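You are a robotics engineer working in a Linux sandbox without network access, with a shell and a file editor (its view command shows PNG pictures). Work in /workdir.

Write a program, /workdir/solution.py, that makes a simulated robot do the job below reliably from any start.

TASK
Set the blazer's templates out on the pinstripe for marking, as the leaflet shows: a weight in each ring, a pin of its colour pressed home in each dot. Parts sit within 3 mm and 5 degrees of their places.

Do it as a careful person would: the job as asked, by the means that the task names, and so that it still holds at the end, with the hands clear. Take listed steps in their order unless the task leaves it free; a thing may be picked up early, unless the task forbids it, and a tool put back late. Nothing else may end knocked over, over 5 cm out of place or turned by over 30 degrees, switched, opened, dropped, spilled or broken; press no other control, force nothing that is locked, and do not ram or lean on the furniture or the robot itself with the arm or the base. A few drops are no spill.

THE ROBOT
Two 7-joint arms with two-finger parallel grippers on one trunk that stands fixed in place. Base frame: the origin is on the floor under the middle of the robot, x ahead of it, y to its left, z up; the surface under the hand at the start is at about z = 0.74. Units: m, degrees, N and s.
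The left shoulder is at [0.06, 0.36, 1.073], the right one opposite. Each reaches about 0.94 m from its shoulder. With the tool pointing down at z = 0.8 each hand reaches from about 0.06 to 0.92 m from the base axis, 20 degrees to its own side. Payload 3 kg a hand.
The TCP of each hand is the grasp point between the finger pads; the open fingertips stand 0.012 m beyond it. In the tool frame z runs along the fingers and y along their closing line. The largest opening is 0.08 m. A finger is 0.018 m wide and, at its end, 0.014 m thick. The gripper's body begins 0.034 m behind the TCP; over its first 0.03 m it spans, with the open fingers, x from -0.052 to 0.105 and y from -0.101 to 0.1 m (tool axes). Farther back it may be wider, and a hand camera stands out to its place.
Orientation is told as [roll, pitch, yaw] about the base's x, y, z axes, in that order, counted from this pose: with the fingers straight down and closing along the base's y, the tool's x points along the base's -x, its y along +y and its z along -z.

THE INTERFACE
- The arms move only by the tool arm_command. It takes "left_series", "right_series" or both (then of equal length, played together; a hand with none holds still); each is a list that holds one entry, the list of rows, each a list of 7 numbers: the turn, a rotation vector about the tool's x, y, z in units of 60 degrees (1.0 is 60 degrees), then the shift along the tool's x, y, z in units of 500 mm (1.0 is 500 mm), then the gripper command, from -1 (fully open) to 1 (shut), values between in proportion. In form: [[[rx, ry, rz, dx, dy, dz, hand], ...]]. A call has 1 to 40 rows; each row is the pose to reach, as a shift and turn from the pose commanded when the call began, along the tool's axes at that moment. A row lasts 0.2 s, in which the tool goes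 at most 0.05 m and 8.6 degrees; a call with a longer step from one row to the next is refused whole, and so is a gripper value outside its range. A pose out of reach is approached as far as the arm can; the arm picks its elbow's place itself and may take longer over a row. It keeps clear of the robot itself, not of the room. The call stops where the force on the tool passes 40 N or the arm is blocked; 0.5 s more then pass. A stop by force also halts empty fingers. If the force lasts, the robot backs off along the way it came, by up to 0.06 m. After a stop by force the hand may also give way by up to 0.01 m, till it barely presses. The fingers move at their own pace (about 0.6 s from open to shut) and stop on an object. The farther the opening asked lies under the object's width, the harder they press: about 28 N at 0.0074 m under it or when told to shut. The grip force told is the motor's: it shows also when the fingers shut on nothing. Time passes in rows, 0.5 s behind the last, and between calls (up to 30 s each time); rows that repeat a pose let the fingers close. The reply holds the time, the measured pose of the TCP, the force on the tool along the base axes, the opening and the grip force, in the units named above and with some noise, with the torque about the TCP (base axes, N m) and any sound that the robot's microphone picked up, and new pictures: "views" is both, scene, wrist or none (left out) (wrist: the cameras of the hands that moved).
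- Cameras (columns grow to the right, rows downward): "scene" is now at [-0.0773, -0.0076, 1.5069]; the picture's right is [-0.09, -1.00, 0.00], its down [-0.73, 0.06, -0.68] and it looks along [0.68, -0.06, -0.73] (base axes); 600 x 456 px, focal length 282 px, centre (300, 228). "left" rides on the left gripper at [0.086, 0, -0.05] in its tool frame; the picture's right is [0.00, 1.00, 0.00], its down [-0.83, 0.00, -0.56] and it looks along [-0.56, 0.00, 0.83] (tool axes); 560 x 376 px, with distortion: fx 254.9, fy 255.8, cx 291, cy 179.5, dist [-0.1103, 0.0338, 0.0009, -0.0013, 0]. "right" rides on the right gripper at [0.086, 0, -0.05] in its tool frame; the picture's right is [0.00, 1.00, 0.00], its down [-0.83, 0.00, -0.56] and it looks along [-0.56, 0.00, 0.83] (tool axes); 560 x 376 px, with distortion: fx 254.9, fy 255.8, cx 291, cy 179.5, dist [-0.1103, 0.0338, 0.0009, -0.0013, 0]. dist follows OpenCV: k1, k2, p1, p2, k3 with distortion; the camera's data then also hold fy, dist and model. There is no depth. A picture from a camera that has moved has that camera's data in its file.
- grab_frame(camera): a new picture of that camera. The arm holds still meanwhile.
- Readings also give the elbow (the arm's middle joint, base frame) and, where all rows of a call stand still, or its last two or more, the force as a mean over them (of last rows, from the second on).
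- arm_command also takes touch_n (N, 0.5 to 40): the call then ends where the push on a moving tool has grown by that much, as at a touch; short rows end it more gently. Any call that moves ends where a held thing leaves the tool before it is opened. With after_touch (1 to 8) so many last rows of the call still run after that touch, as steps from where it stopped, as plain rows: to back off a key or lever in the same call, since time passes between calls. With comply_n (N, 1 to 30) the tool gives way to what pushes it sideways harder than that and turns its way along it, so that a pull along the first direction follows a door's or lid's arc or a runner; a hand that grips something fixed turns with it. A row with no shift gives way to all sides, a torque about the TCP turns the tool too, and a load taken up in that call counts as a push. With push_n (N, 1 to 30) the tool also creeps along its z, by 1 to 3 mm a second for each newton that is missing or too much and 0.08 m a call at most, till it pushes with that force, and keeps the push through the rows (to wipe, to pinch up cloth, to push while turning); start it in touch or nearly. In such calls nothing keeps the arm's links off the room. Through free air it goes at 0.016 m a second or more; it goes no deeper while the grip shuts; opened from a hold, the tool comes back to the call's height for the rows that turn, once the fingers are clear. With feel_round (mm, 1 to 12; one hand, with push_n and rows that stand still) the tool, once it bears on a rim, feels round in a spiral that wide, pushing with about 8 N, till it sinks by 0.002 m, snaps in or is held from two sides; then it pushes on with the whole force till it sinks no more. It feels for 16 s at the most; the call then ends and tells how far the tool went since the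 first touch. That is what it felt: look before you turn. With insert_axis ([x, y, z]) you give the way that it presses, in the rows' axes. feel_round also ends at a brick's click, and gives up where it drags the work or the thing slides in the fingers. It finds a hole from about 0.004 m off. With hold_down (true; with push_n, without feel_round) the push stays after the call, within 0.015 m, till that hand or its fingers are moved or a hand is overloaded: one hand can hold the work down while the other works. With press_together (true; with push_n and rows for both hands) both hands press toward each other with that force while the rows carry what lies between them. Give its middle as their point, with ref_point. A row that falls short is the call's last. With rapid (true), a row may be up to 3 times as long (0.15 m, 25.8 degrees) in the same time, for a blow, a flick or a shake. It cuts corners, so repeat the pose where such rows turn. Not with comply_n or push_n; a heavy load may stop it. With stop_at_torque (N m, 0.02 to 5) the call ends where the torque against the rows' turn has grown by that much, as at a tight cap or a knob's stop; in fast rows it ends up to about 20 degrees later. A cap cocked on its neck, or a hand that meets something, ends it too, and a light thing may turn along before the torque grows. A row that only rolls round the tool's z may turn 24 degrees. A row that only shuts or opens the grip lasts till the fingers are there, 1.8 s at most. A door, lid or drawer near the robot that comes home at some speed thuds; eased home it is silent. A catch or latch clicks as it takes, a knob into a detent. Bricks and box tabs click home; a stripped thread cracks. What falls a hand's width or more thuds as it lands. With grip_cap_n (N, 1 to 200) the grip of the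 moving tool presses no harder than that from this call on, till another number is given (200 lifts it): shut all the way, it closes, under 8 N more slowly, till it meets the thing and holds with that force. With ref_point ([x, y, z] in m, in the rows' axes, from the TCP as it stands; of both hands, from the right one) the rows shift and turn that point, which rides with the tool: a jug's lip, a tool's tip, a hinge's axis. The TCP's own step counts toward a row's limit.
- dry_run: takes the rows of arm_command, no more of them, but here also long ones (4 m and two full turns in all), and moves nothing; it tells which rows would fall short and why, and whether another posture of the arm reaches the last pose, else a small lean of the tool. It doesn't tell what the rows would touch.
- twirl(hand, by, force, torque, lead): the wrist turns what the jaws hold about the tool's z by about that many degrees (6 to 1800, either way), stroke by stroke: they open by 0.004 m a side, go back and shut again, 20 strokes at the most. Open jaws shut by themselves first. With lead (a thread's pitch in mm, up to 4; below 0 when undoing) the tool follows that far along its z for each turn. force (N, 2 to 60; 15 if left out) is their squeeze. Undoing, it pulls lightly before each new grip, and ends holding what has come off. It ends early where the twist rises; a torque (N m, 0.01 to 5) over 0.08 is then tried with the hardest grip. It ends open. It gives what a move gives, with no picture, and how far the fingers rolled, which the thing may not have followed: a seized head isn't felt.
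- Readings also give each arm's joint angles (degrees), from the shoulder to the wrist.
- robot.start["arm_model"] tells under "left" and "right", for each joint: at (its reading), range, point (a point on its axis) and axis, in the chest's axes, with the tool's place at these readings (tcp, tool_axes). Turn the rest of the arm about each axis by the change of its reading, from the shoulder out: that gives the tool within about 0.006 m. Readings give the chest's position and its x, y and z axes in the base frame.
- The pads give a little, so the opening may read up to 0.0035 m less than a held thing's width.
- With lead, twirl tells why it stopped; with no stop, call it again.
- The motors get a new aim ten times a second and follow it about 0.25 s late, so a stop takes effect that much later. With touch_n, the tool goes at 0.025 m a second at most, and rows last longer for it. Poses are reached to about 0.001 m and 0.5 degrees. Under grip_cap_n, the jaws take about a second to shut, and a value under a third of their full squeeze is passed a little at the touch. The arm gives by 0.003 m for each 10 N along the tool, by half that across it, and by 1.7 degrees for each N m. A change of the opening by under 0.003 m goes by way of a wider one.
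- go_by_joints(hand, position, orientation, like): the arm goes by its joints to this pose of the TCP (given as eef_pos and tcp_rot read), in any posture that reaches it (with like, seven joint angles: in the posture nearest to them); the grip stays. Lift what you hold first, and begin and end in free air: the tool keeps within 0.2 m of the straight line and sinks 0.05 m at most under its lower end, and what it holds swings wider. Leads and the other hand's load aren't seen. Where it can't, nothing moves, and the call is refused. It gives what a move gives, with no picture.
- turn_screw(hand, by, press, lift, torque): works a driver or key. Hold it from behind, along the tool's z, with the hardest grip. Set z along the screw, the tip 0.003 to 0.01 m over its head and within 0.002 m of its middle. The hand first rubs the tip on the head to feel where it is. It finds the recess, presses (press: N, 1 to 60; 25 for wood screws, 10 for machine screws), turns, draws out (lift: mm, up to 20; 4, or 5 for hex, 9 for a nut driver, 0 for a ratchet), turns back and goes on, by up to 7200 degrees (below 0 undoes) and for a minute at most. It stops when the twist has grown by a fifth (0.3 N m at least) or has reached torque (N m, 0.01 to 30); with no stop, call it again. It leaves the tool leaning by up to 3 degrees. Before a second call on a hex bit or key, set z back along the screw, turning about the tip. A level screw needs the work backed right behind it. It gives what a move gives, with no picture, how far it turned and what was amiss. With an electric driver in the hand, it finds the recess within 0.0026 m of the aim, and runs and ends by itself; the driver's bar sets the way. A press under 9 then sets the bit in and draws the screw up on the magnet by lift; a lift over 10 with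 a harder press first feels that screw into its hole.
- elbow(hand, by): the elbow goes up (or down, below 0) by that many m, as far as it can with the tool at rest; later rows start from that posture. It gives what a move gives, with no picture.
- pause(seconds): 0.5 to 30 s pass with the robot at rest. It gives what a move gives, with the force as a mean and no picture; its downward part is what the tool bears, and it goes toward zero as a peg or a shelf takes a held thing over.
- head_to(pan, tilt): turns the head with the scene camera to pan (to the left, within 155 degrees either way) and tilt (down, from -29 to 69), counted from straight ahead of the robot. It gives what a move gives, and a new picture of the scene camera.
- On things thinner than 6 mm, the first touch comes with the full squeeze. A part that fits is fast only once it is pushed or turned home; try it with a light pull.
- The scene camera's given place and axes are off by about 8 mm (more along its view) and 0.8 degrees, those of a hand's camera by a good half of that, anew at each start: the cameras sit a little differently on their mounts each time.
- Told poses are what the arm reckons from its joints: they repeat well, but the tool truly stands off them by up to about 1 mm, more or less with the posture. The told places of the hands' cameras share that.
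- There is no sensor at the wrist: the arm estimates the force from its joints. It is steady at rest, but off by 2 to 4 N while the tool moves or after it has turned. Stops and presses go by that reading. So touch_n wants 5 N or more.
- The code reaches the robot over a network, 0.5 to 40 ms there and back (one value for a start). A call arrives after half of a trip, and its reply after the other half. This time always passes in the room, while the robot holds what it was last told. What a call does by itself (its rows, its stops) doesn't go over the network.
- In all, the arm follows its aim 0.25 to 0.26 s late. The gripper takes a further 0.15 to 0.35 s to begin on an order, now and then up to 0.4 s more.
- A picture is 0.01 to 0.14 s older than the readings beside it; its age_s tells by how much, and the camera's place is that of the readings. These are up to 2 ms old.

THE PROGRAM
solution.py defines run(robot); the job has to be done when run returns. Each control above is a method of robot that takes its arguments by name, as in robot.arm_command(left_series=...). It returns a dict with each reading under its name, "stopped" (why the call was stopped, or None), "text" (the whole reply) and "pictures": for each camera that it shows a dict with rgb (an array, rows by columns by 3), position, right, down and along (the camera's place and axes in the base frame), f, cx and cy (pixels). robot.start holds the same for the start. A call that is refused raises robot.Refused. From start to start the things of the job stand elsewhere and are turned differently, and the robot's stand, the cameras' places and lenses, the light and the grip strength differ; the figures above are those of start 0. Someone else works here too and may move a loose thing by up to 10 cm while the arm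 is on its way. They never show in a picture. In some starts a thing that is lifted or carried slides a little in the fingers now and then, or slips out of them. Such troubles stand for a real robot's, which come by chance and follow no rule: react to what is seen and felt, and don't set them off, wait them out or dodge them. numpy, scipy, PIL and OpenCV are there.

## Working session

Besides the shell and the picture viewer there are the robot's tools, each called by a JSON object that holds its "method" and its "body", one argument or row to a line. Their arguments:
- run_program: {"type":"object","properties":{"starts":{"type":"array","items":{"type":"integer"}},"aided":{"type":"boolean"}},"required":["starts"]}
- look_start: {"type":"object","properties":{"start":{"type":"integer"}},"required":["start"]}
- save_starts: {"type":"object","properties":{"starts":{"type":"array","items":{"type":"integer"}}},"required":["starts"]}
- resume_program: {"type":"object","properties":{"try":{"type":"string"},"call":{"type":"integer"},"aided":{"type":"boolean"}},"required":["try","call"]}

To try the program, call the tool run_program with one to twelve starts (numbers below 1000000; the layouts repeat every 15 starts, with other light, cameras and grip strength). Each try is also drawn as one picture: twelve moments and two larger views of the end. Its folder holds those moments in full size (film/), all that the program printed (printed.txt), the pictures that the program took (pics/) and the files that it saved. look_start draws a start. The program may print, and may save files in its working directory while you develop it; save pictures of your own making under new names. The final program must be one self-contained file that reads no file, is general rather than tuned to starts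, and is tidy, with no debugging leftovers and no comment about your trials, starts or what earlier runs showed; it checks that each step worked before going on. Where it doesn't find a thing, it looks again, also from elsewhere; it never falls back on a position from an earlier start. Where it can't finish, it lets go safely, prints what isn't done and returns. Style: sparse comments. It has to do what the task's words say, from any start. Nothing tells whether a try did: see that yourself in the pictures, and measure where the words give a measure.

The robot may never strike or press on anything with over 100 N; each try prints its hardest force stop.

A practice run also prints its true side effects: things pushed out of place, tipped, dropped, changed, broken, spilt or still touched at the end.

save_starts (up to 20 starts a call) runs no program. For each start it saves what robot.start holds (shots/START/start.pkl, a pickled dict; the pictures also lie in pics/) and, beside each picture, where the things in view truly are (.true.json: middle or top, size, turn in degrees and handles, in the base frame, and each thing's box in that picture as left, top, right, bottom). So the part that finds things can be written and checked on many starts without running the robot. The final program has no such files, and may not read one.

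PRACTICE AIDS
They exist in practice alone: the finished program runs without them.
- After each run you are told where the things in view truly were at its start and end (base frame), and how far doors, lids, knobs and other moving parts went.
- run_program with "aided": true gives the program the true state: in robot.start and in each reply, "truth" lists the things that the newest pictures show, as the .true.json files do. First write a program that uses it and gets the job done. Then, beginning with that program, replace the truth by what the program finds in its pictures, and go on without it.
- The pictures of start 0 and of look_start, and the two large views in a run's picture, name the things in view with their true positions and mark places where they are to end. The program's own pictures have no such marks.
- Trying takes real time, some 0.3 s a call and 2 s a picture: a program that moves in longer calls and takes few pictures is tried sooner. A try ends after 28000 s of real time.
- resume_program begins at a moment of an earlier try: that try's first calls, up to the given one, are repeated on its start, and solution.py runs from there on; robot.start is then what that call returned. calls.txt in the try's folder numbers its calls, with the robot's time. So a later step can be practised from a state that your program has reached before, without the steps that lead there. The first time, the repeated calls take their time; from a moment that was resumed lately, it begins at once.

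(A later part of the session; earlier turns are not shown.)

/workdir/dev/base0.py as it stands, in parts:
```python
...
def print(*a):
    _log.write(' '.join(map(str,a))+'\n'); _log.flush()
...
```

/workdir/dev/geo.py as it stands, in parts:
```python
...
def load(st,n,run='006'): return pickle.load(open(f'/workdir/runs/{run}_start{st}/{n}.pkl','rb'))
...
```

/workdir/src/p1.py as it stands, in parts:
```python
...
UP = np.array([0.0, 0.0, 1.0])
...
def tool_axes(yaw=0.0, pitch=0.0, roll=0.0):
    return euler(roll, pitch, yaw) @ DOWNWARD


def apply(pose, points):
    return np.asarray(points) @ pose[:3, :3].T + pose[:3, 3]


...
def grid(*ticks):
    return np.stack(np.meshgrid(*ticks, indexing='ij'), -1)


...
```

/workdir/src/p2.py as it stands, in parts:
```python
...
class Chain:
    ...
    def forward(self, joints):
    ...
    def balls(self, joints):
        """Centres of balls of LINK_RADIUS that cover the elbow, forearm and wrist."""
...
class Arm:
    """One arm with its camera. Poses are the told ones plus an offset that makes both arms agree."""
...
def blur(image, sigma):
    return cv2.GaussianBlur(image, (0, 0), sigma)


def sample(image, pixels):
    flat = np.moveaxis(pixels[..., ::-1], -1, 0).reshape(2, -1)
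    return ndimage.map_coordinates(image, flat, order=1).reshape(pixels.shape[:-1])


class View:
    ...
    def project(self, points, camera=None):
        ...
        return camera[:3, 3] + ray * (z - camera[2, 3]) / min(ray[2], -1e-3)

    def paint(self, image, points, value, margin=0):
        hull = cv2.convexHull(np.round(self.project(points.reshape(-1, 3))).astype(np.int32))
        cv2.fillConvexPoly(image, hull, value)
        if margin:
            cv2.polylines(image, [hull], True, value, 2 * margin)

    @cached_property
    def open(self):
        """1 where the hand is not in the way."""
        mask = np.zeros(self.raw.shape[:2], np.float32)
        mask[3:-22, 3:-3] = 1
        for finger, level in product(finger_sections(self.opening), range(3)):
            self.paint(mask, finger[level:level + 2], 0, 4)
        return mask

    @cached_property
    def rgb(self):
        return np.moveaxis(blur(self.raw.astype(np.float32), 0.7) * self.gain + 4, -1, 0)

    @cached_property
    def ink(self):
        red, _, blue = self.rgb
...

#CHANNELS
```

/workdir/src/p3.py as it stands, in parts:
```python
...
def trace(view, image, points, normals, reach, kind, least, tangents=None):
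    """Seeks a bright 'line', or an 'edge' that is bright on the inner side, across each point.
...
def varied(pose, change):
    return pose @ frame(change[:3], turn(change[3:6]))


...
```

```bash
cd /workdir && cat src/p3.py src/dbg.py src/collect.py dev/t3.py mon.py lst.py
```

```text
# ---------------------------------------------------------------- the kit

def outward(polygon):
    """Outward normals of a clockwise polygon's sides."""
    return unit(np.roll(polygon, -1, 0) - polygon)[:, ::-1] * [-1, 1]


def grown(polygon, by):
    after = outward(polygon)
    before = np.roll(after, 1, 0)
    return polygon + by * (before + after) / (1 + (before * after).sum(1))[:, None]


def beyond(polygon, points):
    """About how far the points lie outside a nearly convex polygon."""
    normals = outward(polygon)
    return (points[..., :2] @ normals.T - (polygon * normals).sum(1)).max(-1)


class Pattern:
    """A template as the leaflet lays it: mm from the board's middle, x to the right, y to the back."""

    def __init__(self, outline, knob, ring, dots, colour, holes, rounded=()):
        self.place = np.array(knob) / 1000
        self.outline, self.ring, self.dots, self.holes = (
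            np.array(part) / 1000 - self.place for part in (outline, ring, dots, holes))
        self.colour, self.rounded = colour, rounded

    def sides(self, offset, step):
        """Points and normals along the straight parts of the outline."""
        polygon = grown(self.outline, offset)
        points, normals = [], []
        for i, normal in enumerate(outward(polygon)):
            j = (i + 1) % len(polygon)
            skip = [0.023 + offset if k in self.rounded else 0.005 for k in (i, j)]
            for along in np.arange(skip[0], length(polygon[j] - polygon[i]) - skip[1], step):
                points.append(polygon[i] + unit(polygon[j] - polygon[i]) * along)
                normals.append(normal)
        return np.array(points), np.array(normals)


PATTERNS = {
    'flap': Pattern([(41.6, 86.5), (191.6, 86.5), (191.6, 18.5), (41.6, 18.5)],
                    (108.6, 52.5), (151.6, 49.5), [(70.6, 42.45)], 'blue', [(52.6, 74.5), (182.6, 74.5)], (2, 3)),
    'collar': Pattern([(-187.9, 92.4), (-83.0, 86.4), (21.9, 92.4), (-3.0, 12.4), (-187.9, 24.4)],
                      (-85.0, 54.3), (-37.0, 51.4), [(-134.95, 56.3)], 'red', [(-175.9, 58.4), (-1.0, 60.4)]),
    'lapel': Pattern([(-18.2, -55.7), (166.7, -9.7), (196.8, -35.7), (196.8, -91.7), (-18.2, -91.7)],
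                     (99.8, -59.7), (147.8, -51.7), [(23.8, -69.75), (62.75, -65.75)], 'red',
                     [(-7.2, -75.7), (185.8, -77.7)]),
    'cuff': Pattern([(-190.0, -15.7), (-54.0, -15.7), (-30.0, -39.7), (-30.0, -87.7), (-190.0, -87.7)],
                    (-106.0, -51.7), (-149.0, -47.7), [(-64.05, -47.75)], 'blue', [(-180.0, -73.7), (-40.0, -73.7)]),
}
BOARD_HALF, BOARD_HEIGHT, PEG_HEIGHT = np.array([0.208, 0.109]), 0.018, 0.012
SHEET, KNOB_TOP, KNOB_RADIUS, RING_RADIUS, DOT_RADIUS = 0.003, 0.021, 0.0075, 0.024, 0.0105


def drawn_outlines():
    parts = [(pattern.place, *pattern.sides(0.0015, 0.005)) for pattern in PATTERNS.values()]
    return (at_height(np.vstack([place + points for place, points, _ in parts]), 0),
            at_height(np.vstack([normals for _, _, normals in parts]), 0))


# ---------------------------------------------------------------- fitting shapes to pictures

def trace(view, image, points, normals, reach, kind, least, tangents=None):
    """Seeks a bright 'line', or an 'edge' that is bright on the inner side, across each point.

    Returns which points are in sight, at which it was found, the pixels found and the search directions.
    """
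    pixels = view.project(points)
    across = unit(view.project(points + 1e-4 * normals) - pixels)
    if tangents is not None:
        square = unit(view.project(points + 1e-4 * tangents) - pixels)[:, ::-1] * [1, -1]
        across = square * np.sign((square * across).sum(1))[:, None]
    steps = np.arange(-reach - 4, reach + 4.01, 0.5)
    spots = pixels[:, None] + across[:, None] * steps[:, None]
    order, sigma = (2, 2.6) if kind == 'line' else (1, 1.6)
    response = -ndimage.gaussian_filter1d(sample(image, spots), sigma, order=order, mode='nearest') * sigma ** order
    free = ndimage.minimum_filter1d(sample(view.open, spots), 7) > 0.99
    response *= free
    best = (response * (1 - 0.35 * (steps / reach) ** 2))[:, 8:-8].argmax(1) + 8
    before, peak, after = (response[np.arange(len(best)), best + k] for k in (-1, 0, 1))
    fraction = (before - after) / (2 * np.minimum(before - 2 * peak + after, -1e-9))
    in_sight = free[:, len(steps) // 2]
    found = in_sight & (peak > least) & (abs(fraction) < 1.5)
    return in_sight, found, pixels + across * (steps[best] + 0.5 * np.clip(fraction, -2, 2))[:, None], across


def minimise(misses, guess, spread, scale, rounds=3):
    """Robust least squares on pixel misses, with a prior that the unknowns lie within spread of zero."""
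    free = np.nonzero(spread)[0]
    guess = np.array(guess, float)
    for _ in range(rounds):
        now = misses(guess)
        slopes = np.array([(misses(guess + 1e-6 * step) - now) / 1e-6 for step in np.eye(len(guess))[free]])
        weighted = slopes / (scale ** 2 + now ** 2)
        prior = 1 / np.asarray(spread)[free] ** 2
        guess[free] -= np.linalg.solve(weighted @ slopes.T + np.diag(prior), weighted @ now + prior * guess[free])
    return guess


def varied(pose, change):
    return pose @ frame(change[:3], turn(change[3:6]))


def find_board(view):
    """The board's rough pose from its drawn outlines, or None."""
    cell = 0.002
    ground = at_height(grid(np.arange(0.25, 1.0, cell), np.arange(-0.6, 0.6, cell)), ROUGH_TABLE + BOARD_HEIGHT)
    pixels = view.project(ground)
    red, green, _ = view.rgb
    pale = (blur(red, 2) > 0.93 * blur(green, 2)) & (red < 1.35 * green)
    pale = cv2.erode(pale * view.open, np.ones((5, 5)))
    lines = sample(np.clip(view.ink - blur(view.ink, 2), -0.03, 0.03) * pale, pixels)
    lines = blur(np.maximum(lines, 0), 1.2)
    lines -= blur(lines, 5)
    best = (0.0, None)
    for yaw in np.arange(0, 360, 2):
        cells = np.round(drawn_outlines()[0] @ euler(yaw=yaw).T / cell).astype(int) + 115
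        kernel = np.zeros((231, 231), np.float32)
        kernel[cells[:, 0], cells[:, 1]] = 1 / len(cells)
        score = cv2.filter2D(lines, -1, kernel, borderType=cv2.BORDER_CONSTANT)
        if score.max() > best[0]:
            best = (score.max(), frame(ground.reshape(-1, 3)[score.argmax()], euler(yaw=yaw)))
    dbg('board', best[0], best[1][:3, 3] * 1000, heading(best[1][:3, 0]))  #DBG
    return best[1]


def calibrate(arm, views, board):
    """Fits the camera's mount and the board's pose to the drawn outlines; gives the pose and the share that fits."""
    points, normals = drawn_outlines()
    mount, change = arm.mount, np.zeros(12)
    spread = [0.02, 0.02, 0.01, 0, 0, 0.05] + [0.005] * 3 + [0.008] * 3
    for reach in (18, 10, 5, 2, 2):
        pose, traces = varied(board, change), []
        across = normals @ pose[:3, :3].T
        for view in views:
            traces.append(trace(view, view.ink, apply(pose, points), across, reach, 'line', 0.012, np.cross(UP, across)))

        def misses(guess):
            placed, camera = apply(varied(board, guess), points), varied(mount, guess[6:])
            return np.concatenate([((view.project(placed[ok], view.tool @ camera) - pixels[ok]) * way[ok]).sum(1)
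                                   for view, (_, ok, pixels, way) in zip(views, traces)])

        change = minimise(misses, change, spread, reach / 4)
        arm.mount = varied(mount, change[6:])
    share = (abs(misses(change)) < 1).sum() / max(sum(t[0].sum() for t in traces), 150)
    dbg('cal', arm.name, change[6:9] * 1e3, np.degrees(change[9:]), varied(board, change)[:3, 3] * 1e3, 'share %.2f res %.2f' % (share, 1.48 * np.median(abs(misses(change)))))  #DBG
    return varied(board, change), share



# ---- dev only
import pickle as _pk, time as _tm
np.set_printoptions(suppress=True, linewidth=200, precision=2)
_S = {'n': 0, 'log': None, 'truth': None, 'time': 0, 'calls': 0}
def dbg(*a):
    if _S['log'] is None: return print(*a)
    _S['log'].write('%5.0f c%d v%d ' % (_S['time'], _S['calls'], _S['n']) + ' '.join(map(str, a)) + '\n'); _S['log'].flush()
def keep(view, picture):
    if _S['log'] is None: return
    _S['n'] += 1; a = view.arm; view.n = _S['n']
    pic = dict(picture); pic['rgb'] = cv2.imencode('.png', picture['rgb'])[1]
    _pk.dump(dict(pic=pic, name=a.name, told=view.told, opening=view.opening, mount=a.mount, offset=a.offset, gain=a.gain, truth=_S['truth'], q=a.joints), open('v%03d.pkl' % _S['n'], 'wb'))
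def truth(word, near):
    c = [t for t in (_S['truth'] or []) if word in t['name']]
    if not c: return ''
    t = min(c, key=lambda t: length(np.array(t['centre']) - near))
    return 'TRUE d=%s yaw %s tilt %s' % (((near - np.array(t['centre'])) * 1e3).round(1), t['yaw'], t['tilt'])
class _Proxy:
    def __init__(s, r): s._r = r; s.start = r.start; s.Refused = r.Refused
    def __getattr__(s, k):
        f = getattr(s._r, k)
        def g(**kw):
            r = f(**kw); _S['calls'] += 1
            _S['time'] = r.get('time', _S['time'])
            if r.get('truth'): _S['truth'] = r['truth']
            odd = [l for l in r['text'].split('\n') if not l.startswith(('left_', 'right_', 'time', 'chest', 'head', 'stops so', 'taken')) and 'joints allow' not in l]
            if odd: dbg('   >>', ' | '.join(odd)[:230])
            return r
        return g
_run = run
def run(robot):
    _S['log'] = open('log.txt', 'w'); _S['truth'] = robot.start.get('truth')
    _pk.dump({k: v for k, v in robot.start.items()}, open('start.pkl', 'wb'))
    t = _tm.process_time()
    try:
        _run(_Proxy(robot))
    except Exception:
        import traceback; dbg('CRASH', traceback.format_exc()); raise
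    dbg('cpu', round(_tm.process_time() - t))
def camera_pose(arm, position, axes):
    return frame(np.asarray(position) - axes @ arm.mount[:3, 3], axes)
def run(robot):
    arms = [Arm(robot, 'right'), Arm(robot, 'left')]
    for a in arms:
        a.line(a.home); dbg(np.degrees(a.joints)); a.home_joints = a.joints
    board = None
    for a in arms:
        s = a.side
        def go(T, lw=False):
            seg = segment(a.aim, T, long_way=lw); qs = a.chain.follow(a.joints, seg)
            a.play(seg)
            dbg('pred err', None if qs is None else (np.degrees(abs(qs[-1] - a.joints).max()).round(1), (min(a.chain.balls(q)[:, 1].min() for q in qs) - LINK_RADIUS).round(3)))
            return a.look()
        a.look()
        if board is None:
            v = go(camera_pose(a, [0.48, -0.1, 1.04], tool_axes(0, 18))); board = find_board(v)
        else:
            v = go(camera_pose(a, board[:3, 3] + [-0.12, 0.04, 0.28], tool_axes(0, 18)))
        views = [v]; c = board[:3, 3]
        for dx, dy, z, p, y in [(0.0, 0.08, 0.085, 0, -45), (-0.05, -0.05, 0.09, -15, 10), (0, 0.04, 0.11, 0, 90), (-0.02, 0.02, 0.11, 0, 170), (-0.02, 0, 0.12, 30, 170)]:
            views.append(go(frame(c + [dx, s * dy, z], tool_axes(-s * y, p))))
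        b, share = calibrate(a, views, board)
        go(camera_pose(a, c + [0.17, s * 0.11, 0.27], tool_axes(-s * 170, 34)))
        a.line(camera_pose(a, c + [0.0, s * 0.2, 0.28], tool_axes(-s * 80, 10)))
        go(camera_pose(a, c + [0.1, s * 0.34, 0.3], tool_axes(0, 10)))
        go(camera_pose(a, c + [-0.13, s * 0.35, 0.3], tool_axes(0, 20)))
        go(camera_pose(a, c + [-0.28, s * 0.15, 0.3], tool_axes(0, 20)))
        a.line(a.home); dbg(np.degrees(a.joints))
        a.home_joints = a.home_joints + np.radians([20, 0, -20, 0, 0, 0, 0]); a.regain_posture(); dbg('regain', np.degrees(a.joints), a.pose[:3, 3] * 1e3)
        for d in (0, .0003, .0003, .0003, -.0003, -.0003, -.0003, -.0003):
            a.nudge([d, d, 0], rest=1); dbg((a.pose[:3, 3] - a.home[:3, 3]) * 1e3, (a.aim[:3, 3] - a.home[:3, 3]) * 1e3)
import sys,pickle,time; sys.path.insert(0,'/workdir')
from solution import *
class Rb: pass
for s in (0,1,4,7,12):
    r=Rb(); r.start=pickle.load(open(f'/workdir/shots/{s}/start.pkl','rb'))
    a=Arm(r,'right'); v=View(a,r.start['pictures']['right']); t=time.time(); b=find_board(v); calibrate(a,[v],b); print(time.time()-t)
import sys,cv2,numpy as np
# mon.py cols scale files...
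c=int(sys.argv[1]); sc=float(sys.argv[2]); ims=[cv2.imread(f) for f in sys.argv[3:]]
h=max(i.shape[0] for i in ims); w=max(i.shape[1] for i in ims)
out=[]
for f,i in zip(sys.argv[3:],ims):
    i=cv2.copyMakeBorder(i,0,h-i.shape[0],0,w-i.shape[1],0)
    i=cv2.resize(i,None,fx=sc,fy=sc,interpolation=cv2.INTER_CUBIC if sc>1 else cv2.INTER_AREA)
    cv2.putText(i,f.split('/')[-1][:-4],(4,14),0,0.5,(255,255,0),1); out.append(i)
while len(out)%c: out.append(out[0]*0)
cv2.imwrite('/workdir/m.png',np.vstack([np.hstack(out[i:i+c]) for i in range(0,len(out),c)]))
import json,pickle,sys
for s in range(15):
    d=pickle.load(open(f'shots/{s}/start.pkl','rb'))
    print('==',s,d['left_eef_pos'],d['right_eef_pos'],d['head pan, tilt'],d['chest position'], d['pictures']['left']['f'],d['pictures']['right']['f'],d['pictures']['scene']['f'])
    seen=set()
    for c in ('scene','left','right'):
        for t in json.load(open(f'shots/{s}/pics/000_{c}.true.json'))['things']:
            seen.add((t['name'],tuple(t['centre']),t['yaw'],t['tilt'],tuple(t['size'])))
    o={}
    for t in sorted(seen):
        if 'button' in t[0]: continue
        o.setdefault(t[0],[]).append('(%.3f %.3f %.3f|%d%s)'%(*t[1],t[2],'' if t[3] in(0,90) else ' t%d'%t[3]))
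    print('; '.join(k.replace(' template','').replace(' marking pin','')+' '+' '.join(v) for k,v in o.items()))
```

View /workdir/start0/pics/000_scene.png

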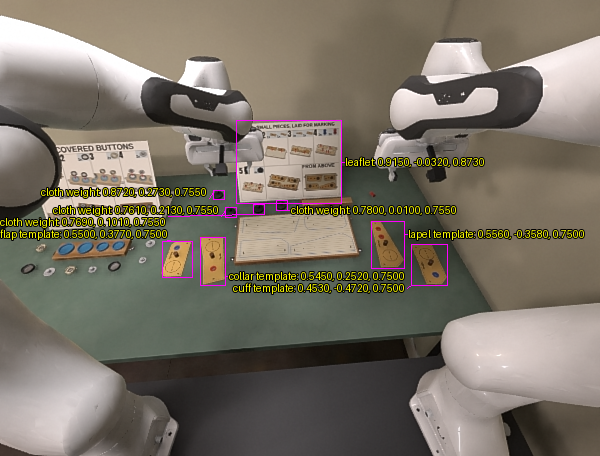

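```bash
cd /workdir && python - <<'E'
s=open('src/p2.py').read()
s=s.replace("* self.gain + 4","* self.arm.gain + 4")
s=s.replace("self.paint(mask, finger[level:level + 2], 0, 4)","self.paint(mask, apply(self.tool, finger[level:level + 2]), 0, 4)")
open('src/p2.py','w').write(s)
E
cat src/p1.py src/p2.py src/p3.py src/collect.py src/dbg.py > solution.py; python dev/t3.py; python lst.py; nproc; free -g
python - <<'E'
import sys,pickle; sys.path.insert(0,'/workdir')
from solution import *
class Rb: pass
r=Rb(); r.start=pickle.load(open('/workdir/shots/0/start.pkl','rb'))
for n in ('left','right'):
    a=Arm(r,n); T,p,d=a.chain.forward(a.joints); print(n); print(np.c_[p,d]); print(a.chain.balls(a.joints)); print(r.start['arm_model'][n]['range'])
E
```

```text
board 0.010989796 [614. -32. 758.] -90.00000000000001
cal right [ 1.33 -4.22  9.59] [0.59 0.99 0.67] [583.44 -53.45 799.21] share 0.35 res 0.99
3.6181387901306152
board 0.007137544 [610.   8. 758.] -90.00000000000001
cal right [ 0.54 -3.03  6.13] [0.41 1.02 0.7 ] [595.16  -0.57 785.1 ] share 0.41 res 0.61
3.3133296966552734
board 0.009779808 [ 606. -136.  758.] -90.00000000000001
cal right [ 1.14 -1.15  2.85] [ 0.17 -1.6  -1.05] [ 595.79 -154.27  770.02] share 0.50 res 0.80
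2.7822625637054443
board 0.011697827 [ 608. -140.  758.] -90.00000000000001
cal right [ 0.91 -3.32  8.  ] [-0.14 -0.26 -0.18] [ 580.2  -154.5   791.95] share 0.38 res 0.60
2.4397664070129395
board 0.0040655234 [610.  20. 758.] -90.00000000000001
cal right [ 0.89 -0.68  1.45] [ 0.74 -0.71 -0.54] [605.98   5.79 764.32] share 0.54 res 0.88
3.3322463035583496
== 0 [0.611, 0.1426, 1.0431] [0.4758, -0.3228, 1.0928] [-4.9, 46.8] [0.0001, 0.0001, 1.0732] 254.9 254.9 281.6
blue (0.727 -0.433 0.746|178) (0.748 -0.157 0.746|-148); cloth weight (0.761 0.213 0.755|-3) (0.769 0.101 0.755|5) (0.780 0.010 0.755|90) (0.872 0.273 0.755|-30); collar (0.545 0.252 0.750|12); cuff (0.453 -0.472 0.750|177); flap (0.550 0.377 0.750|178); lapel (0.556 -0.358 0.750|175); leaflet (0.915 -0.032 0.873|-90); red (0.731 -0.231 0.746|-170) (0.800 -0.073 0.746|11) (0.810 -0.377 0.746|112)
== 1 [0.5562, 0.3148, 1.0227] [0.5768, -0.1886, 1.0058] [0.0, 48.4] [-0.0, 0.0002, 1.0729] 254.9 254.9 303.4
blue (0.750 0.139 0.746|-20) (0.805 -0.125 0.746|29); cloth weight (0.759 0.285 0.755|94) (0.771 0.022 0.755|-150) (0.787 0.214 0.755|111) (0.849 0.326 0.755|-84); collar (0.615 0.301 0.750|0); cuff (0.504 -0.446 0.750|176); flap (0.552 0.439 0.750|-161); lapel (0.508 -0.279 0.750|154); red (0.656 -0.253 0.746|46) (0.772 -0.305 0.746|-179) (0.795 0.112 0.746|-18)
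== 2 [0.5097, 0.1143, 1.0003] [0.4294, -0.3718, 1.0296] [-1.1, 45.4] [0.0001, 0.0002, 1.073] 254.9 254.9 289.5
blue (0.819 -0.453 0.746|89) (0.898 -0.426 0.746|-153); cloth weight (0.806 -0.070 0.755|91) (0.825 -0.144 0.755|-122) (0.849 0.264 0.755|-149) (0.893 0.128 0.755|-172); collar (0.631 0.144 0.750|9); cuff (0.751 -0.566 0.750|137); flap (0.542 0.281 0.750|-150); lapel (0.641 -0.420 0.750|177); red (0.581 -0.348 0.761|-103 t9) (0.792 -0.208 0.746|-178) (0.806 -0.343 0.764|95 t8)
== 3 [0.5268, 0.192, 1.068] [0.5239, -0.2242, 1.0611] [-5.9, 46.0] [0.0, 0.0, 1.0729] 254.9 254.9 278.7
blue (0.765 0.057 0.746|-62) (0.824 -0.368 0.746|-60); cloth weight (0.777 0.001 0.755|16) (0.784 0.115 0.755|31) (0.793 0.230 0.755|111) (0.820 0.320 0.755|129); collar (0.637 0.254 0.750|-2); cuff (0.545 -0.454 0.750|-175); flap (0.665 0.368 0.750|169); lapel (0.617 -0.323 0.750|179); red (0.545 -0.056 0.763|153 t9) (0.647 -0.106 0.764|-108 t14) (0.734 0.143 0.746|-9)
== 4 [0.6173, 0.1866, 1.0048] [0.5046, -0.2795, 0.9883] [-8.8, 44.5] [-0.0, -0.0, 1.0731] 254.9 254.9 260.3
blue (0.773 -0.047 0.746|-5) (0.864 -0.448 0.746|176); cloth weight (0.758 -0.123 0.755|32) (0.770 0.032 0.755|78) (0.825 0.285 0.755|40) (0.878 0.150 0.755|143); collar (0.719 0.177 0.750|-5); cuff (0.560 -0.578 0.750|-143); flap (0.644 0.305 0.750|-172); lapel (0.618 -0.423 0.750|179); red (0.723 0.022 0.762|56 t7) (0.728 -0.325 0.746|174) (0.889 -0.395 0.746|78)
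== 5 [0.5576, 0.1776, 1.0082] [0.5126, -0.305, 1.082] [-3.7, 47.1] [-0.0001, -0.0002, 1.0729] 254.9 254.9 271.8
blue (0.735 -0.392 0.746|-96) (0.777 -0.463 0.746|162); cloth weight (0.730 0.247 0.755|135) (0.743 0.332 0.755|5) (0.780 0.078 0.755|-54) (0.854 0.273 0.755|49); collar (0.576 0.234 0.750|-4); cuff (0.555 -0.491 0.750|37); flap (0.589 0.390 0.750|-21); lapel (0.574 -0.341 0.750|-180); red (0.731 -0.323 0.746|60) (0.738 -0.202 0.746|58) (0.795 -0.034 0.746|25)
== 6 [0.608, 0.2093, 1.0791] [0.4624, -0.2829, 1.0327] [-4.4, 49.3] [-0.0, 0.0001, 1.073] 254.9 254.9 252.1
blue (0.581 -0.537 0.746|44) (0.713 -0.435 0.746|58); cloth weight (0.732 0.345 0.755|-167) (0.769 0.202 0.755|-136) (0.780 -0.006 0.755|-61) (0.891 0.248 0.755|-35); collar (0.614 0.250 0.750|2); cuff (0.577 -0.425 0.750|-2); flap (0.474 0.381 0.750|-168); lapel (0.616 -0.313 0.750|-176); red (0.702 -0.063 0.765|-117) (0.747 0.003 0.746|10) (0.764 -0.396 0.746|10)
== 7 [0.4082, 0.0452, 1.0513] [0.4344, -0.3159, 1.095] [-12.9, 46.7] [0.0001, -0.0, 1.0731] 254.9 254.9 243.1
blue (0.497 -0.264 0.761|102 t9) (0.591 -0.535 0.746|103); cloth weight (0.772 0.063 0.755|81) (0.776 -0.131 0.755|-108) (0.817 0.133 0.755|-150) (0.872 0.225 0.755|49); collar (0.611 0.148 0.750|6); cuff (0.449 -0.542 0.750|-84); flap (0.710 0.253 0.750|-3); lapel (0.623 -0.434 0.750|-170); red (0.722 -0.168 0.762|133 t6) (0.782 -0.447 0.746|-63) (0.826 -0.462 0.746|167)
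== 8 [0.5705, 0.1386, 1.0407] [0.6016, -0.3416, 1.0243] [-6.6, 47.5] [-0.0001, -0.0, 1.073] 254.9 254.9 280.5
blue (0.693 -0.102 0.765|153) (0.756 -0.353 0.746|163); cloth weight (0.768 0.160 0.755|67) (0.777 -0.019 0.755|-154) (0.782 0.081 0.755|-95) (0.788 0.255 0.755|-119); collar (0.546 0.229 0.752|-163 t2); cuff (0.590 -0.474 0.750|143); flap (0.663 0.374 0.750|0); lapel (0.619 -0.321 0.750|174); leaflet (0.924 -0.035 0.873|-90); red (0.606 -0.102 0.765|27) (0.731 -0.172 0.746|8) (0.874 -0.326 0.746|-102)
== 9 [0.5869, 0.1, 0.9876] [0.4754, -0.284, 0.9954] [-5.1, 49.3] [-0.0001, -0.0002, 1.0729] 254.9 254.9 286.4
blue (0.727 -0.463 0.746|14) (0.738 -0.231 0.746|-145); cloth weight (0.776 0.176 0.755|158) (0.781 0.096 0.755|-162) (0.782 0.358 0.755|-114) (0.902 -0.246 0.755|-162); collar (0.609 0.249 0.750|-2); cuff (0.488 -0.487 0.750|-109); flap (0.500 0.387 0.750|-169); lapel (0.621 -0.336 0.750|177); leaflet (0.929 0.013 0.873|-89); red (0.598 -0.409 0.746|-102) (0.780 0.026 0.746|-176) (0.807 -0.328 0.746|98)
== 10 [0.5393, 0.2651, 1.0243] [0.5441, -0.2158, 1.0146] [-0.3, 47.9] [0.0, 0.0001, 1.073] 254.9 254.9 256.8
blue (0.504 -0.213 0.747|-168 t81) (0.644 -0.347 0.746|-64); cloth weight (0.748 0.349 0.755|99) (0.765 0.122 0.755|82) (0.770 0.003 0.755|-54) (0.851 0.294 0.755|-155); collar (0.548 0.300 0.750|-176); cuff (0.526 -0.423 0.750|114); flap (0.584 0.422 0.750|176); lapel (0.606 -0.272 0.750|178); red (0.742 -0.055 0.746|149) (0.744 0.062 0.746|-19) (0.770 0.187 0.746|-34)
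== 11 [0.5986, 0.2417, 1.0601] [0.6096, -0.2811, 1.0233] [-4.4, 47.2] [0.0001, 0.0001, 1.0731] 254.9 254.9 263.5
blue (0.671 -0.060 0.765|-117) (0.706 -0.250 0.746|-144); cloth weight (0.770 0.052 0.755|82) (0.780 0.303 0.755|-171) (0.788 0.195 0.755|91) (0.878 0.313 0.755|-15); collar (0.615 0.294 0.750|1); cuff (0.573 -0.423 0.750|36); flap (0.576 0.395 0.750|-180); lapel (0.561 -0.277 0.750|176); red (0.516 -0.227 0.746|-96) (0.708 -0.316 0.746|-158) (0.730 -0.117 0.746|27)
== 12 [0.5573, 0.2405, 1.0042] [0.6287, -0.2739, 1.0166] [-2.0, 48.1] [0.0001, -0.0002, 1.073] 254.9 254.9 306.8
blue (0.587 -0.371 0.746|-35) (0.777 -0.349 0.746|37); cloth weight (0.753 0.166 0.755|-7) (0.767 0.059 0.755|-62) (0.811 0.362 0.755|167) (0.855 0.292 0.755|-52); collar (0.501 0.321 0.750|-14); cuff (0.490 -0.428 0.750|-78); flap (0.674 0.449 0.750|170); lapel (0.618 -0.273 0.750|179); red (0.773 0.259 0.746|-34) (0.799 -0.018 0.746|6) (0.827 -0.248 0.746|-120)
== 13 [0.5634, 0.15, 1.0005] [0.4967, -0.3239, 1.0606] [-2.9, 48.6] [-0.0001, 0.0001, 1.0732] 254.9 254.9 264.5
blue (0.633 -0.483 0.746|-110) (0.716 -0.458 0.746|161); cloth weight (0.763 0.252 0.755|-51) (0.782 -0.069 0.755|-49) (0.783 0.087 0.755|10) (0.785 0.173 0.755|-123); collar (0.537 0.237 0.750|-174); cuff (0.775 -0.541 0.750|180); flap (0.675 0.357 0.750|5); lapel (0.609 -0.380 0.750|-179); red (0.447 -0.423 0.746|-109) (0.767 0.000 0.746|143) (0.864 -0.341 0.746|-78)
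== 14 [0.5113, 0.1175, 1.0707] [0.5403, -0.3119, 0.9965] [-3.5, 49.7] [0.0001, -0.0, 1.0731] 254.9 254.9 227.5
blue (0.472 -0.382 0.746|-59) (0.775 -0.269 0.746|-127); cloth weight (0.414 0.388 0.755|-88) (0.765 0.222 0.755|93) (0.776 0.076 0.755|102) (0.847 0.340 0.755|-101); collar (0.615 0.300 0.750|2); cuff (0.613 -0.429 0.750|178); flap (0.705 0.445 0.750|-163); lapel (0.440 -0.231 0.750|-20); red (0.729 0.038 0.746|160) (0.739 -0.119 0.746|-86) (0.744 -0.419 0.746|156)
2
               total        used        free      shared  buff/cache   available
Mem:               3           0           3           0           0           3
Swap:              0           0           0
left
[[ 0.06  0.36  1.07  0.    0.   -1.  ]
 [ 0.06  0.36  1.07  0.3   0.95  0.  ]
 [ 0.11  0.34  1.39 -0.15  0.05 -0.99]
 [ 0.18  0.31  1.37  0.37  0.93 -0.01]
 [ 0.53  0.18  1.25 -0.8   0.33  0.5 ]
 [ 0.53  0.18  1.25  0.38  0.93  0.  ]
 [ 0.61  0.14  1.14 -0.   -0.    1.  ]]
[[0.21 0.38 1.37]
 [0.16 0.25 1.37]
 [0.24 0.29 1.43]
 [0.34 0.25 1.37]
 [0.41 0.17 1.31]
 [0.5  0.11 1.25]
 [0.53 0.18 1.25]
 [0.61 0.14 1.28]
 [0.61 0.14 1.2 ]]
[[-164.0, 164.0], [-99.0, 99.0], [-164.0, 164.0], [6.0, 174.0], [-164.0, 164.0], [-33.0, 179.0], [-209.0, 119.0]]
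right
[[ 0.06 -0.36  1.07  0.    0.    1.  ]
 [ 0.06 -0.36  1.07  0.01  1.    0.  ]
 [-0.07 -0.36  1.36 -0.4   0.    0.91]
 [ 0.01 -0.35  1.4  -0.07  1.   -0.04]
 [ 0.39 -0.33  1.3   0.9   0.05 -0.44]
 [ 0.39 -0.33  1.3  -0.06  1.   -0.  ]
 [ 0.48 -0.32  1.19 -0.   -0.   -1.  ]]
[[ 0.   -0.29  1.39]
 [ 0.01 -0.42  1.4 ]
 [ 0.07 -0.35  1.46]
 [ 0.17 -0.34  1.41]
 [ 0.28 -0.28  1.35]
 [ 0.38 -0.25  1.3 ]
 [ 0.39 -0.33  1.3 ]
 [ 0.48 -0.32  1.33]
 [ 0.48 -0.32  1.25]]
[[-164.0, 164.0], [-99.0, 99.0], [-164.0, 164.0], [6.0, 174.0], [-164.0, 164.0], [-33.0, 179.0], [-209.0, 119.0]]
```

```bash
cd /workdir && python - <<'E'
s=open('src/p3.py').read()
s=s.replace('''def trace(view, image, points, normals, reach, kind, least, tangents=None):''','''def trace(view, image, points, normals, reach, kind, least, tangents=None, slide=0):''')
s=s.replace('''    steps = np.arange(-reach - 4, reach + 4.01, 0.5)
''','''    pixels = pixels + slide
    steps = np.arange(-reach - 4, reach + 4.01, 0.5)
''')
s=s.replace('''    pixels = view.project(ground)
    red, green, _ = view.rgb
    pale = (blur(red, 2) > 0.93 * blur(green, 2)) & (red < 1.35 * green)
    pale = cv2.erode(pale * view.open, np.ones((5, 5)))
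    lines = sample(np.clip(view.ink - blur(view.ink, 2), -0.03, 0.03) * pale, pixels)
    lines = blur(np.maximum(lines, 0), 1.2)
''','''    lines = blur(sample(view.lines, view.project(ground)), 1.2)
''')
s=s.replace('''    for reach in (18, 10, 5, 2, 2):
        pose, traces = varied(board, change), []
        across = normals @ pose[:3, :3].T
        for view in views:
            traces.append(trace(view, view.ink, apply(pose, points), across, reach, 'line', 0.012, np.cross(UP, across)))
''','''    for search, reach in ((30, 5), (8, 5), (0, 4), (0, 2), (0, 2)):
        pose, traces = varied(board, change), []
        placed, across = apply(pose, points), normals @ pose[:3, :3].T
        for view in views:
            slide = best_slide(blur(view.lines, 2), view.project(placed), search)
            traces.append(trace(view, view.ink, placed, across, reach, 'line', 0.012, np.cross(UP, across), slide))
''')
s=s.replace('''def find_board(view):''','''def best_slide(image, pixels, search):
    """The shift that lays the pixels on the brightest part of the image."""
    ticks = np.arange(-search, search + 1, 2)
    slides = grid(ticks, ticks).reshape(-1, 2)
    return slides[sample(image, pixels + slides[:, None]).sum(1).argmax()]


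def find_board(view):''')
open('src/p3.py','w').write(s)
s=open('src/p2.py').read()
s=s.replace('''#CHANNELS''','''    @cached_property
    def lines(self):
        """Thin blue lines on a pale ground."""
        red, green, _ = self.rgb
        pale = (blur(red, 2) > 0.93 * blur(green, 2)) & (red < 1.35 * green)
        return np.clip(self.ink - blur(self.ink, 2), 0, 0.03) * cv2.erode(pale * self.open, np.ones((5, 5)))

#CHANNELS''')
open('src/p2.py','w').write(s)
E
cat src/p1.py src/p2.py src/p3.py src/collect.py src/dbg.py > solution.py; python dev/t3.py
```

```text
board 0.010928119 [614. -32. 758.] -90.00000000000001
cal right [ 0.   -0.01 -0.12] [-0.08 -0.11 -0.07] [615.16 -32.03 757.63] share 0.98 res 0.19
3.493722438812256
board 0.007309203 [610.   8. 758.] -90.00000000000001
cal right [-0.18  0.29 -0.65] [-0.23 -0.02 -0.  ] [611.99  10.82 755.18] share 1.00 res 0.14
2.78242564201355
board 0.010132002 [ 606. -136.  758.] -90.00000000000001
cal right [ 0.22 -0.23  0.28] [-0.27 -0.28 -0.2 ] [ 606.56 -139.52  759.46] share 0.99 res 0.14
2.5701992511749268
board 0.0117198005 [ 608. -140.  758.] -90.00000000000001
cal right [-0.16 -0.05 -0.36] [-0.44  0.02  0.01] [ 611.93 -137.4   756.93] share 0.99 res 0.15
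3.2016234397888184
board 0.004273779 [610.  20. 758.] -90.00000000000001
cal right [0.21 0.03 0.07] [-0.14 -0.37 -0.24] [608.98  16.63 758.15] share 1.00 res 0.10
3.4297730922698975
```

{"method": "run_program", "body": {
  "starts": [17,27],
  "aided": true
}}

```text
start 17: the program ran to its end; ended at 108 s after 66 calls; force stops 0; side effects: none; picture: runs/007_start17/film.png
truly, at the start (base frame, m): collar template middle [0.631, 0.144, 0.75], turned 9.0 degrees; cloth weight middle [0.893, 0.128, 0.755], turned -172.0 degrees; flap template middle [0.542, 0.281, 0.75], turned -150.0 degrees; cloth weight middle [0.849, 0.264, 0.755], turned -149.0 degrees; cuff template middle [0.751, -0.566, 0.75], turned 137.0 degrees; cloth weight middle [0.806, -0.07, 0.755], turned 91.0 degrees; lapel template middle [0.641, -0.42, 0.75], turned 177.0 degrees; cloth weight middle [0.825, -0.144, 0.755], turned -122.0 degrees; red marking pin middle [0.806, -0.343, 0.764], turned 95.0 degrees; blue marking pin middle [0.819, -0.453, 0.746], turned 89.0 degrees; blue marking pin middle [0.898, -0.426, 0.746], turned -153.0 degrees; red marking pin middle [0.792, -0.208, 0.746], turned -178.0 degrees; red marking pin middle [0.581, -0.348, 0.761], turned -103.0 degrees
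truly, at the end (base frame, m): collar template middle [0.631, 0.144, 0.75], turned 9.0 degrees; cloth weight middle [0.893, 0.128, 0.755], turned -172.0 degrees; flap template middle [0.542, 0.281, 0.75], turned -150.0 degrees; cloth weight middle [0.849, 0.264, 0.755], turned -149.0 degrees; cuff template middle [0.751, -0.566, 0.75], turned 137.0 degrees; cloth weight middle [0.806, -0.07, 0.755], turned 91.0 degrees; lapel template middle [0.641, -0.42, 0.75], turned 177.0 degrees; cloth weight middle [0.825, -0.144, 0.755], turned -122.0 degrees; red marking pin middle [0.806, -0.343, 0.764], turned 95.0 degrees; blue marking pin middle [0.819, -0.453, 0.746], turned 89.0 degrees; blue marking pin middle [0.898, -0.426, 0.746], turned -153.0 degrees; red marking pin middle [0.792, -0.208, 0.746], turned -178.0 degrees; red marking pin middle [0.581, -0.348, 0.761], turned -103.0 degrees; small button back middle [0.6, 0.39, 0.747], turned 164.0 degrees; large satin button shell middle [0.58, 0.475, 0.745], turned 90.0 degrees; small button back middle [0.575, 0.545, 0.747], turned -159.0 degrees

start 27: the program ran to its end; ended at 108 s after 66 calls; force stops 0; side effects: none; picture: runs/007_start27/film.png
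truly, at the start (base frame, m): collar template middle [0.501, 0.321, 0.75], turned -14.0 degrees; cloth weight middle [0.811, 0.362, 0.755], turned 167.0 degrees; flap template middle [0.674, 0.449, 0.75], turned 170.0 degrees; cloth weight middle [0.767, 0.059, 0.755], turned -62.0 degrees; cuff template middle [0.49, -0.428, 0.75], turned -78.0 degrees; cloth weight middle [0.753, 0.166, 0.755], turned -7.0 degrees; lapel template middle [0.618, -0.273, 0.75], turned 179.0 degrees; cloth weight middle [0.855, 0.292, 0.755], turned -52.0 degrees; red marking pin middle [0.773, 0.259, 0.746], turned -34.0 degrees; blue marking pin middle [0.587, -0.371, 0.746], turned -35.0 degrees; blue marking pin middle [0.777, -0.349, 0.746], turned 37.0 degrees; red marking pin middle [0.827, -0.248, 0.746], turned -120.0 degrees; red marking pin middle [0.799, -0.018, 0.746], turned 6.0 degrees; small button back middle [0.55, 0.54, 0.747], turned 164.0 degrees; large button back middle [0.625, 0.535, 0.747], turned 90.0 degrees; leaflet middle [0.924, 0.015, 0.873], turned -90.0 degrees
truly, at the end (base frame, m): collar template middle [0.501, 0.321, 0.75], turned -14.0 degrees; cloth weight middle [0.811, 0.362, 0.755], turned 167.0 degrees; flap template middle [0.674, 0.449, 0.75], turned 170.0 degrees; cloth weight middle [0.767, 0.059, 0.755], turned -62.0 degrees; cuff template middle [0.49, -0.428, 0.75], turned -78.0 degrees; cloth weight middle [0.753, 0.166, 0.755], turned -7.0 degrees; lapel template middle [0.618, -0.273, 0.75], turned 179.0 degrees; cloth weight middle [0.855, 0.292, 0.755], turned -52.0 degrees; red marking pin middle [0.773, 0.259, 0.746], turned -34.0 degrees; blue marking pin middle [0.587, -0.371, 0.746], turned -35.0 degrees; blue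 marking pin middle [0.777, -0.349, 0.746], turned 37.0 degrees; red marking pin middle [0.827, -0.248, 0.746], turned -120.0 degrees; small button back middle [0.55, 0.54, 0.747], turned 164.0 degrees; large button back middle [0.625, 0.535, 0.747], turned 90.0 degrees; large satin button shell middle [0.53, 0.625, 0.745], turned 90.0 degrees; small button back middle [0.525, 0.695, 0.747], turned -159.0 degrees
```

```bash
cd /workdir && cat runs/007_start17/log.txt; grep cal runs/007_start27/log.txt; ls runs/007_start17/pics | head -80 | tr '\n' ' '; python mon.py 4 0.8 $(ls runs/007_start17/pics/*.png | grep -v 000_ | sed -n '7,11p;18,22p;2p;13p')
```

```text
    2 c1 v0 [  0.7 -25.8  -0.8 156.4  -0.4  49.5   0.1]
    4 c2 v0 [ 17.5 -27.2 -18.2 156.2 -10.6  50.2   8. ]
    8 c4 v1 pred err (np.float64(0.3), np.float64(-0.488))
    8 c5 v2 board 0.0068949647 [ 666. -140.  758.] -90.00000000000001
   15 c6 v2 pred err (np.float64(0.4), np.float64(-0.433))
   18 c8 v3 pred err (np.float64(0.6), np.float64(-0.431))
   22 c10 v4 pred err (np.float64(0.6), np.float64(-0.482))
   26 c12 v5 pred err (np.float64(0.9), np.float64(-0.509))
   29 c14 v6 pred err (np.float64(0.4), np.float64(-0.508))
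   29 c15 v7 cal right [ 3.   -4.78  5.86] [-0.03  0.4  -0.08] [ 659.42 -134.17  757.3 ] share 0.99 res 0.20
   32 c16 v7 pred err (np.float64(0.8), np.float64(-0.507))
   40 c19 v8    >> right hand out of reach, approached as far as the arm can: row 12 (row 12: the arm is stretched; short by 0.014 m and 4.0 degrees)
   40 c19 v8 pred err None
   43 c21 v9 pred err (np.float64(16.2), np.float64(-0.561))
   46 c23 v10 pred err (np.float64(0.8), np.float64(-0.545))
   48 c25 v11 [-10.2 -26.3  10.8 156.3   6.   49.8  -4.4]
   50 c26 v11 regain [ 13.4 -26.8 -13.9 156.4  -8.   49.7   6.2] [ 429.9 -360.  1000. ]
   50 c27 v11 [-0.2 -0.1  0. ] [-0.1  0.   0. ]
   52 c28 v11 [-0.2 -0.1 -0.1] [0.2 0.3 0. ]
   52 c29 v11 [ 0.9  0.8 -0.2] [0.5 0.6 0. ]
   53 c30 v11 [ 0.9  0.8 -0.2] [0.8 0.9 0. ]
   54 c31 v11 [ 0.9  0.8 -0.2] [0.5 0.6 0. ]
   55 c32 v11 [-0.1  0.8  0.4] [0.2 0.3 0. ]
   56 c33 v11 [ 0.2 -0.3  0. ] [-0.1  0.   0. ]
   57 c34 v11 [ 0.2 -0.2  0. ] [-0.4 -0.3  0. ]
   62 c36 v12 pred err (np.float64(2.3), np.float64(-0.174))
   65 c38 v13 pred err (np.float64(1.9), np.float64(-0.171))
   68 c40 v14 pred err (np.float64(0.4), np.float64(-0.245))
   73 c42 v15 pred err (np.float64(0.4), np.float64(-0.242))
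   76 c44 v16 pred err (np.float64(0.5), np.float64(-0.182))
   79 c46 v17 pred err (np.float64(0.2), np.float64(-0.223))
   80 c47 v18 cal left [-1.09 -1.59  7.99] [-0.09  0.07 -0.66] [ 660.3  -135.12  758.46] share 0.96 res 0.19
   82 c48 v18 pred err (np.float64(0.6), np.float64(-0.216))
   89 c51 v19    >> left hand out of reach, approached as far as the arm can: row 10 (row 10: the arm is stretched; short by 0.011 m and 3.0 degrees)
   89 c51 v19 pred err None
   92 c53 v20 pred err (np.float64(0.4), np.float64(0.023))
   96 c55 v21 pred err (np.float64(0.5), np.float64(-0.066))
   99 c57 v22 [ 10.5 -26.4 -10.9 156.2  -6.3  50.1   4.4]
  100 c58 v22 regain [ 29.5 -29.3 -30.1 155.6 -18.3  51.9  13.9] [430.4 359.8 999.9]
  101 c59 v22 [-0.4  0.1  0. ] [ 0.4 -0.2 -0.1]
  102 c60 v22 [ 0.4 -0.1 -0.3] [ 0.7  0.1 -0.1]
  103 c61 v22 [ 0.4 -0.1 -0.2] [ 1.   0.4 -0.1]
  104 c62 v22 [0.5 0.9 0. ] [ 1.3  0.7 -0.1]
  105 c63 v22 [0.5 0.9 0. ] [ 1.   0.4 -0.1]
  106 c64 v22 [ 0.5  0.  -0.3] [ 0.7  0.1 -0.1]
  107 c65 v22 [ 0.5  0.  -0.2] [ 0.4 -0.2 -0.1]
  108 c66 v22 [-0.6 -0.1 -0.3] [ 0.1 -0.5 -0.1]
  108 c66 v22 cpu 6
   29 c15 v7 cal right [-1.5  -0.18 -0.15] [-0.07  0.29  0.01] [608.57  16.05 758.56] share 1.00 res 0.20
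   80 c47 v18 cal left [-1.13  1.62 -5.32] [-0.08  0.24  0.4 ] [609.67  15.11 757.78] share 1.00 res 0.18
000_left.json 000_left.png 000_right.json 000_right.png 000_scene.json 000_scene.png 003_right.json 003_right.png 006_right.json 006_right.png 009_right.json 009_right.png 011_right.json 011_right.png 014_right.json 014_right.png 016_right.json 016_right.png 019_right.json 019_right.png 021_right.json 021_right.png 025_right.json 025_right.png 028_right.json 028_right.png 030_right.json 030_right.png 043_left.json 043_left.png 046_left.json 046_left.png 048_left.json 048_left.png 051_left.json 051_left.png 053_left.json 053_left.png 056_left.json 056_left.png 058_left.json 058_left.png 061_left.json 061_left.png 065_left.json 065_left.png 067_left.json 067_left.png 070_left.json 070_left.png 
```

View /workdir/m.png

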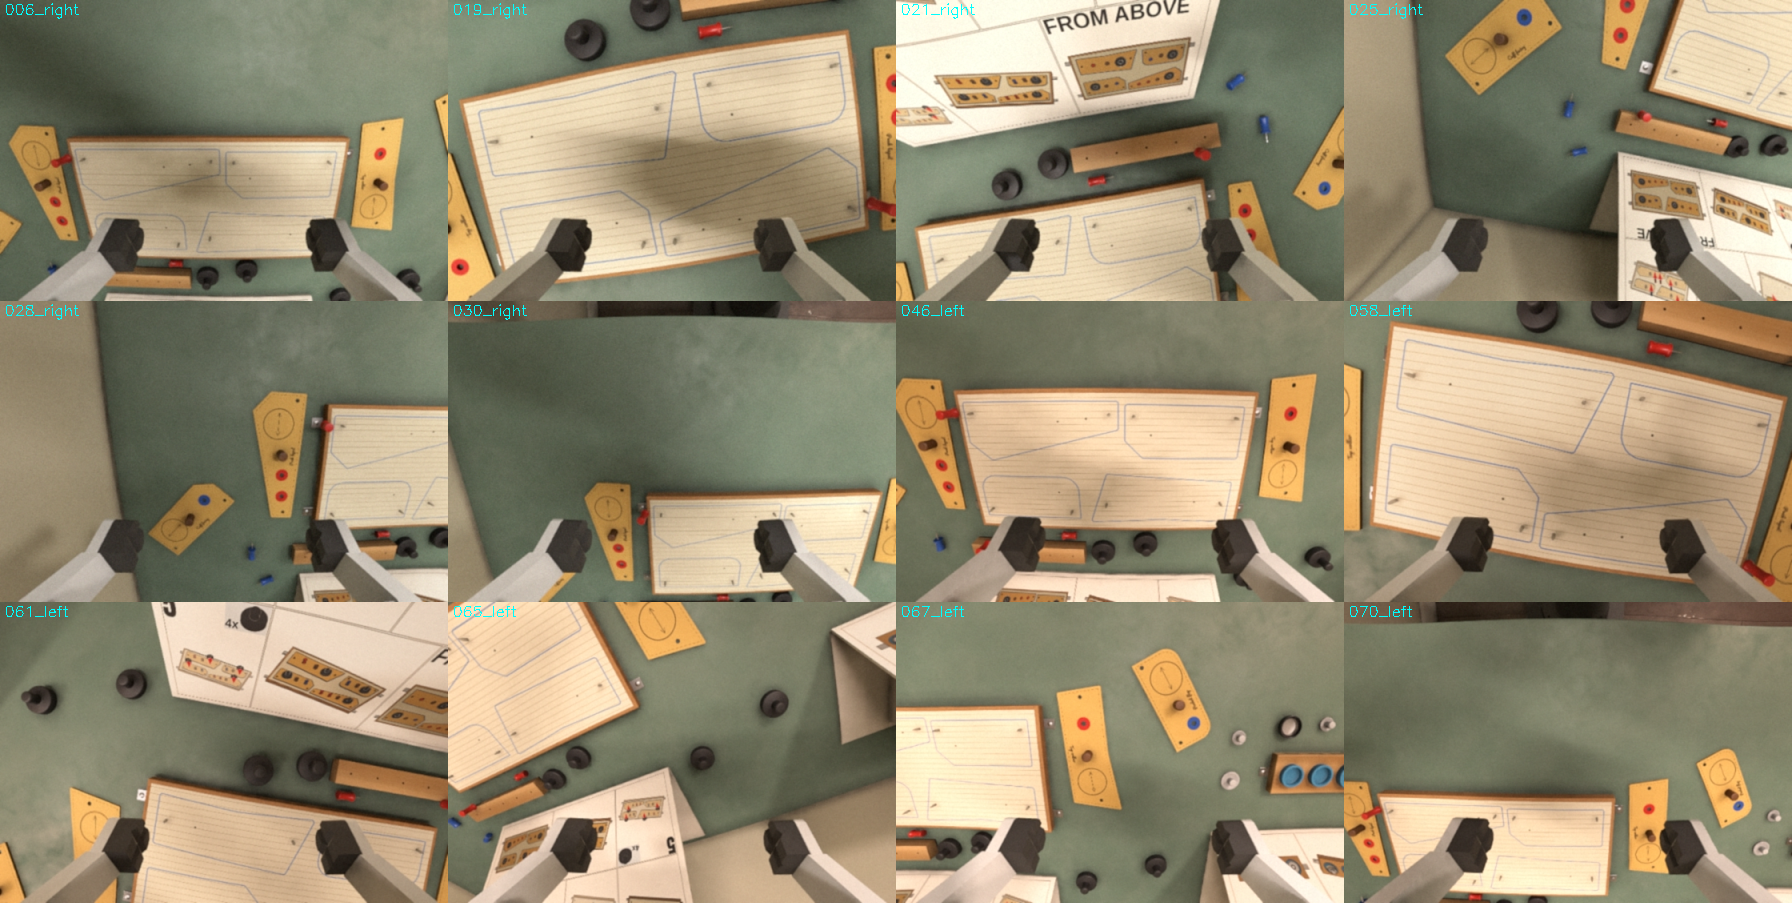

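```bash
cd /workdir && python - <<'E'
s=open('src/collect.py').read()
s=s.replace("c + [0.1, s * 0.34, 0.3], tool_axes(0, 10)","c + [0.04, s * 0.33, 0.28], tool_axes(0, 10)")
s=s[:s.index("        a.home_joints = a.home_joints +")]
open('src/collect.py','w').write(s)
E
cat src/p1.py src/p2.py src/p3.py src/collect.py src/dbg.py > solution.py
```

```text
(no output)
```

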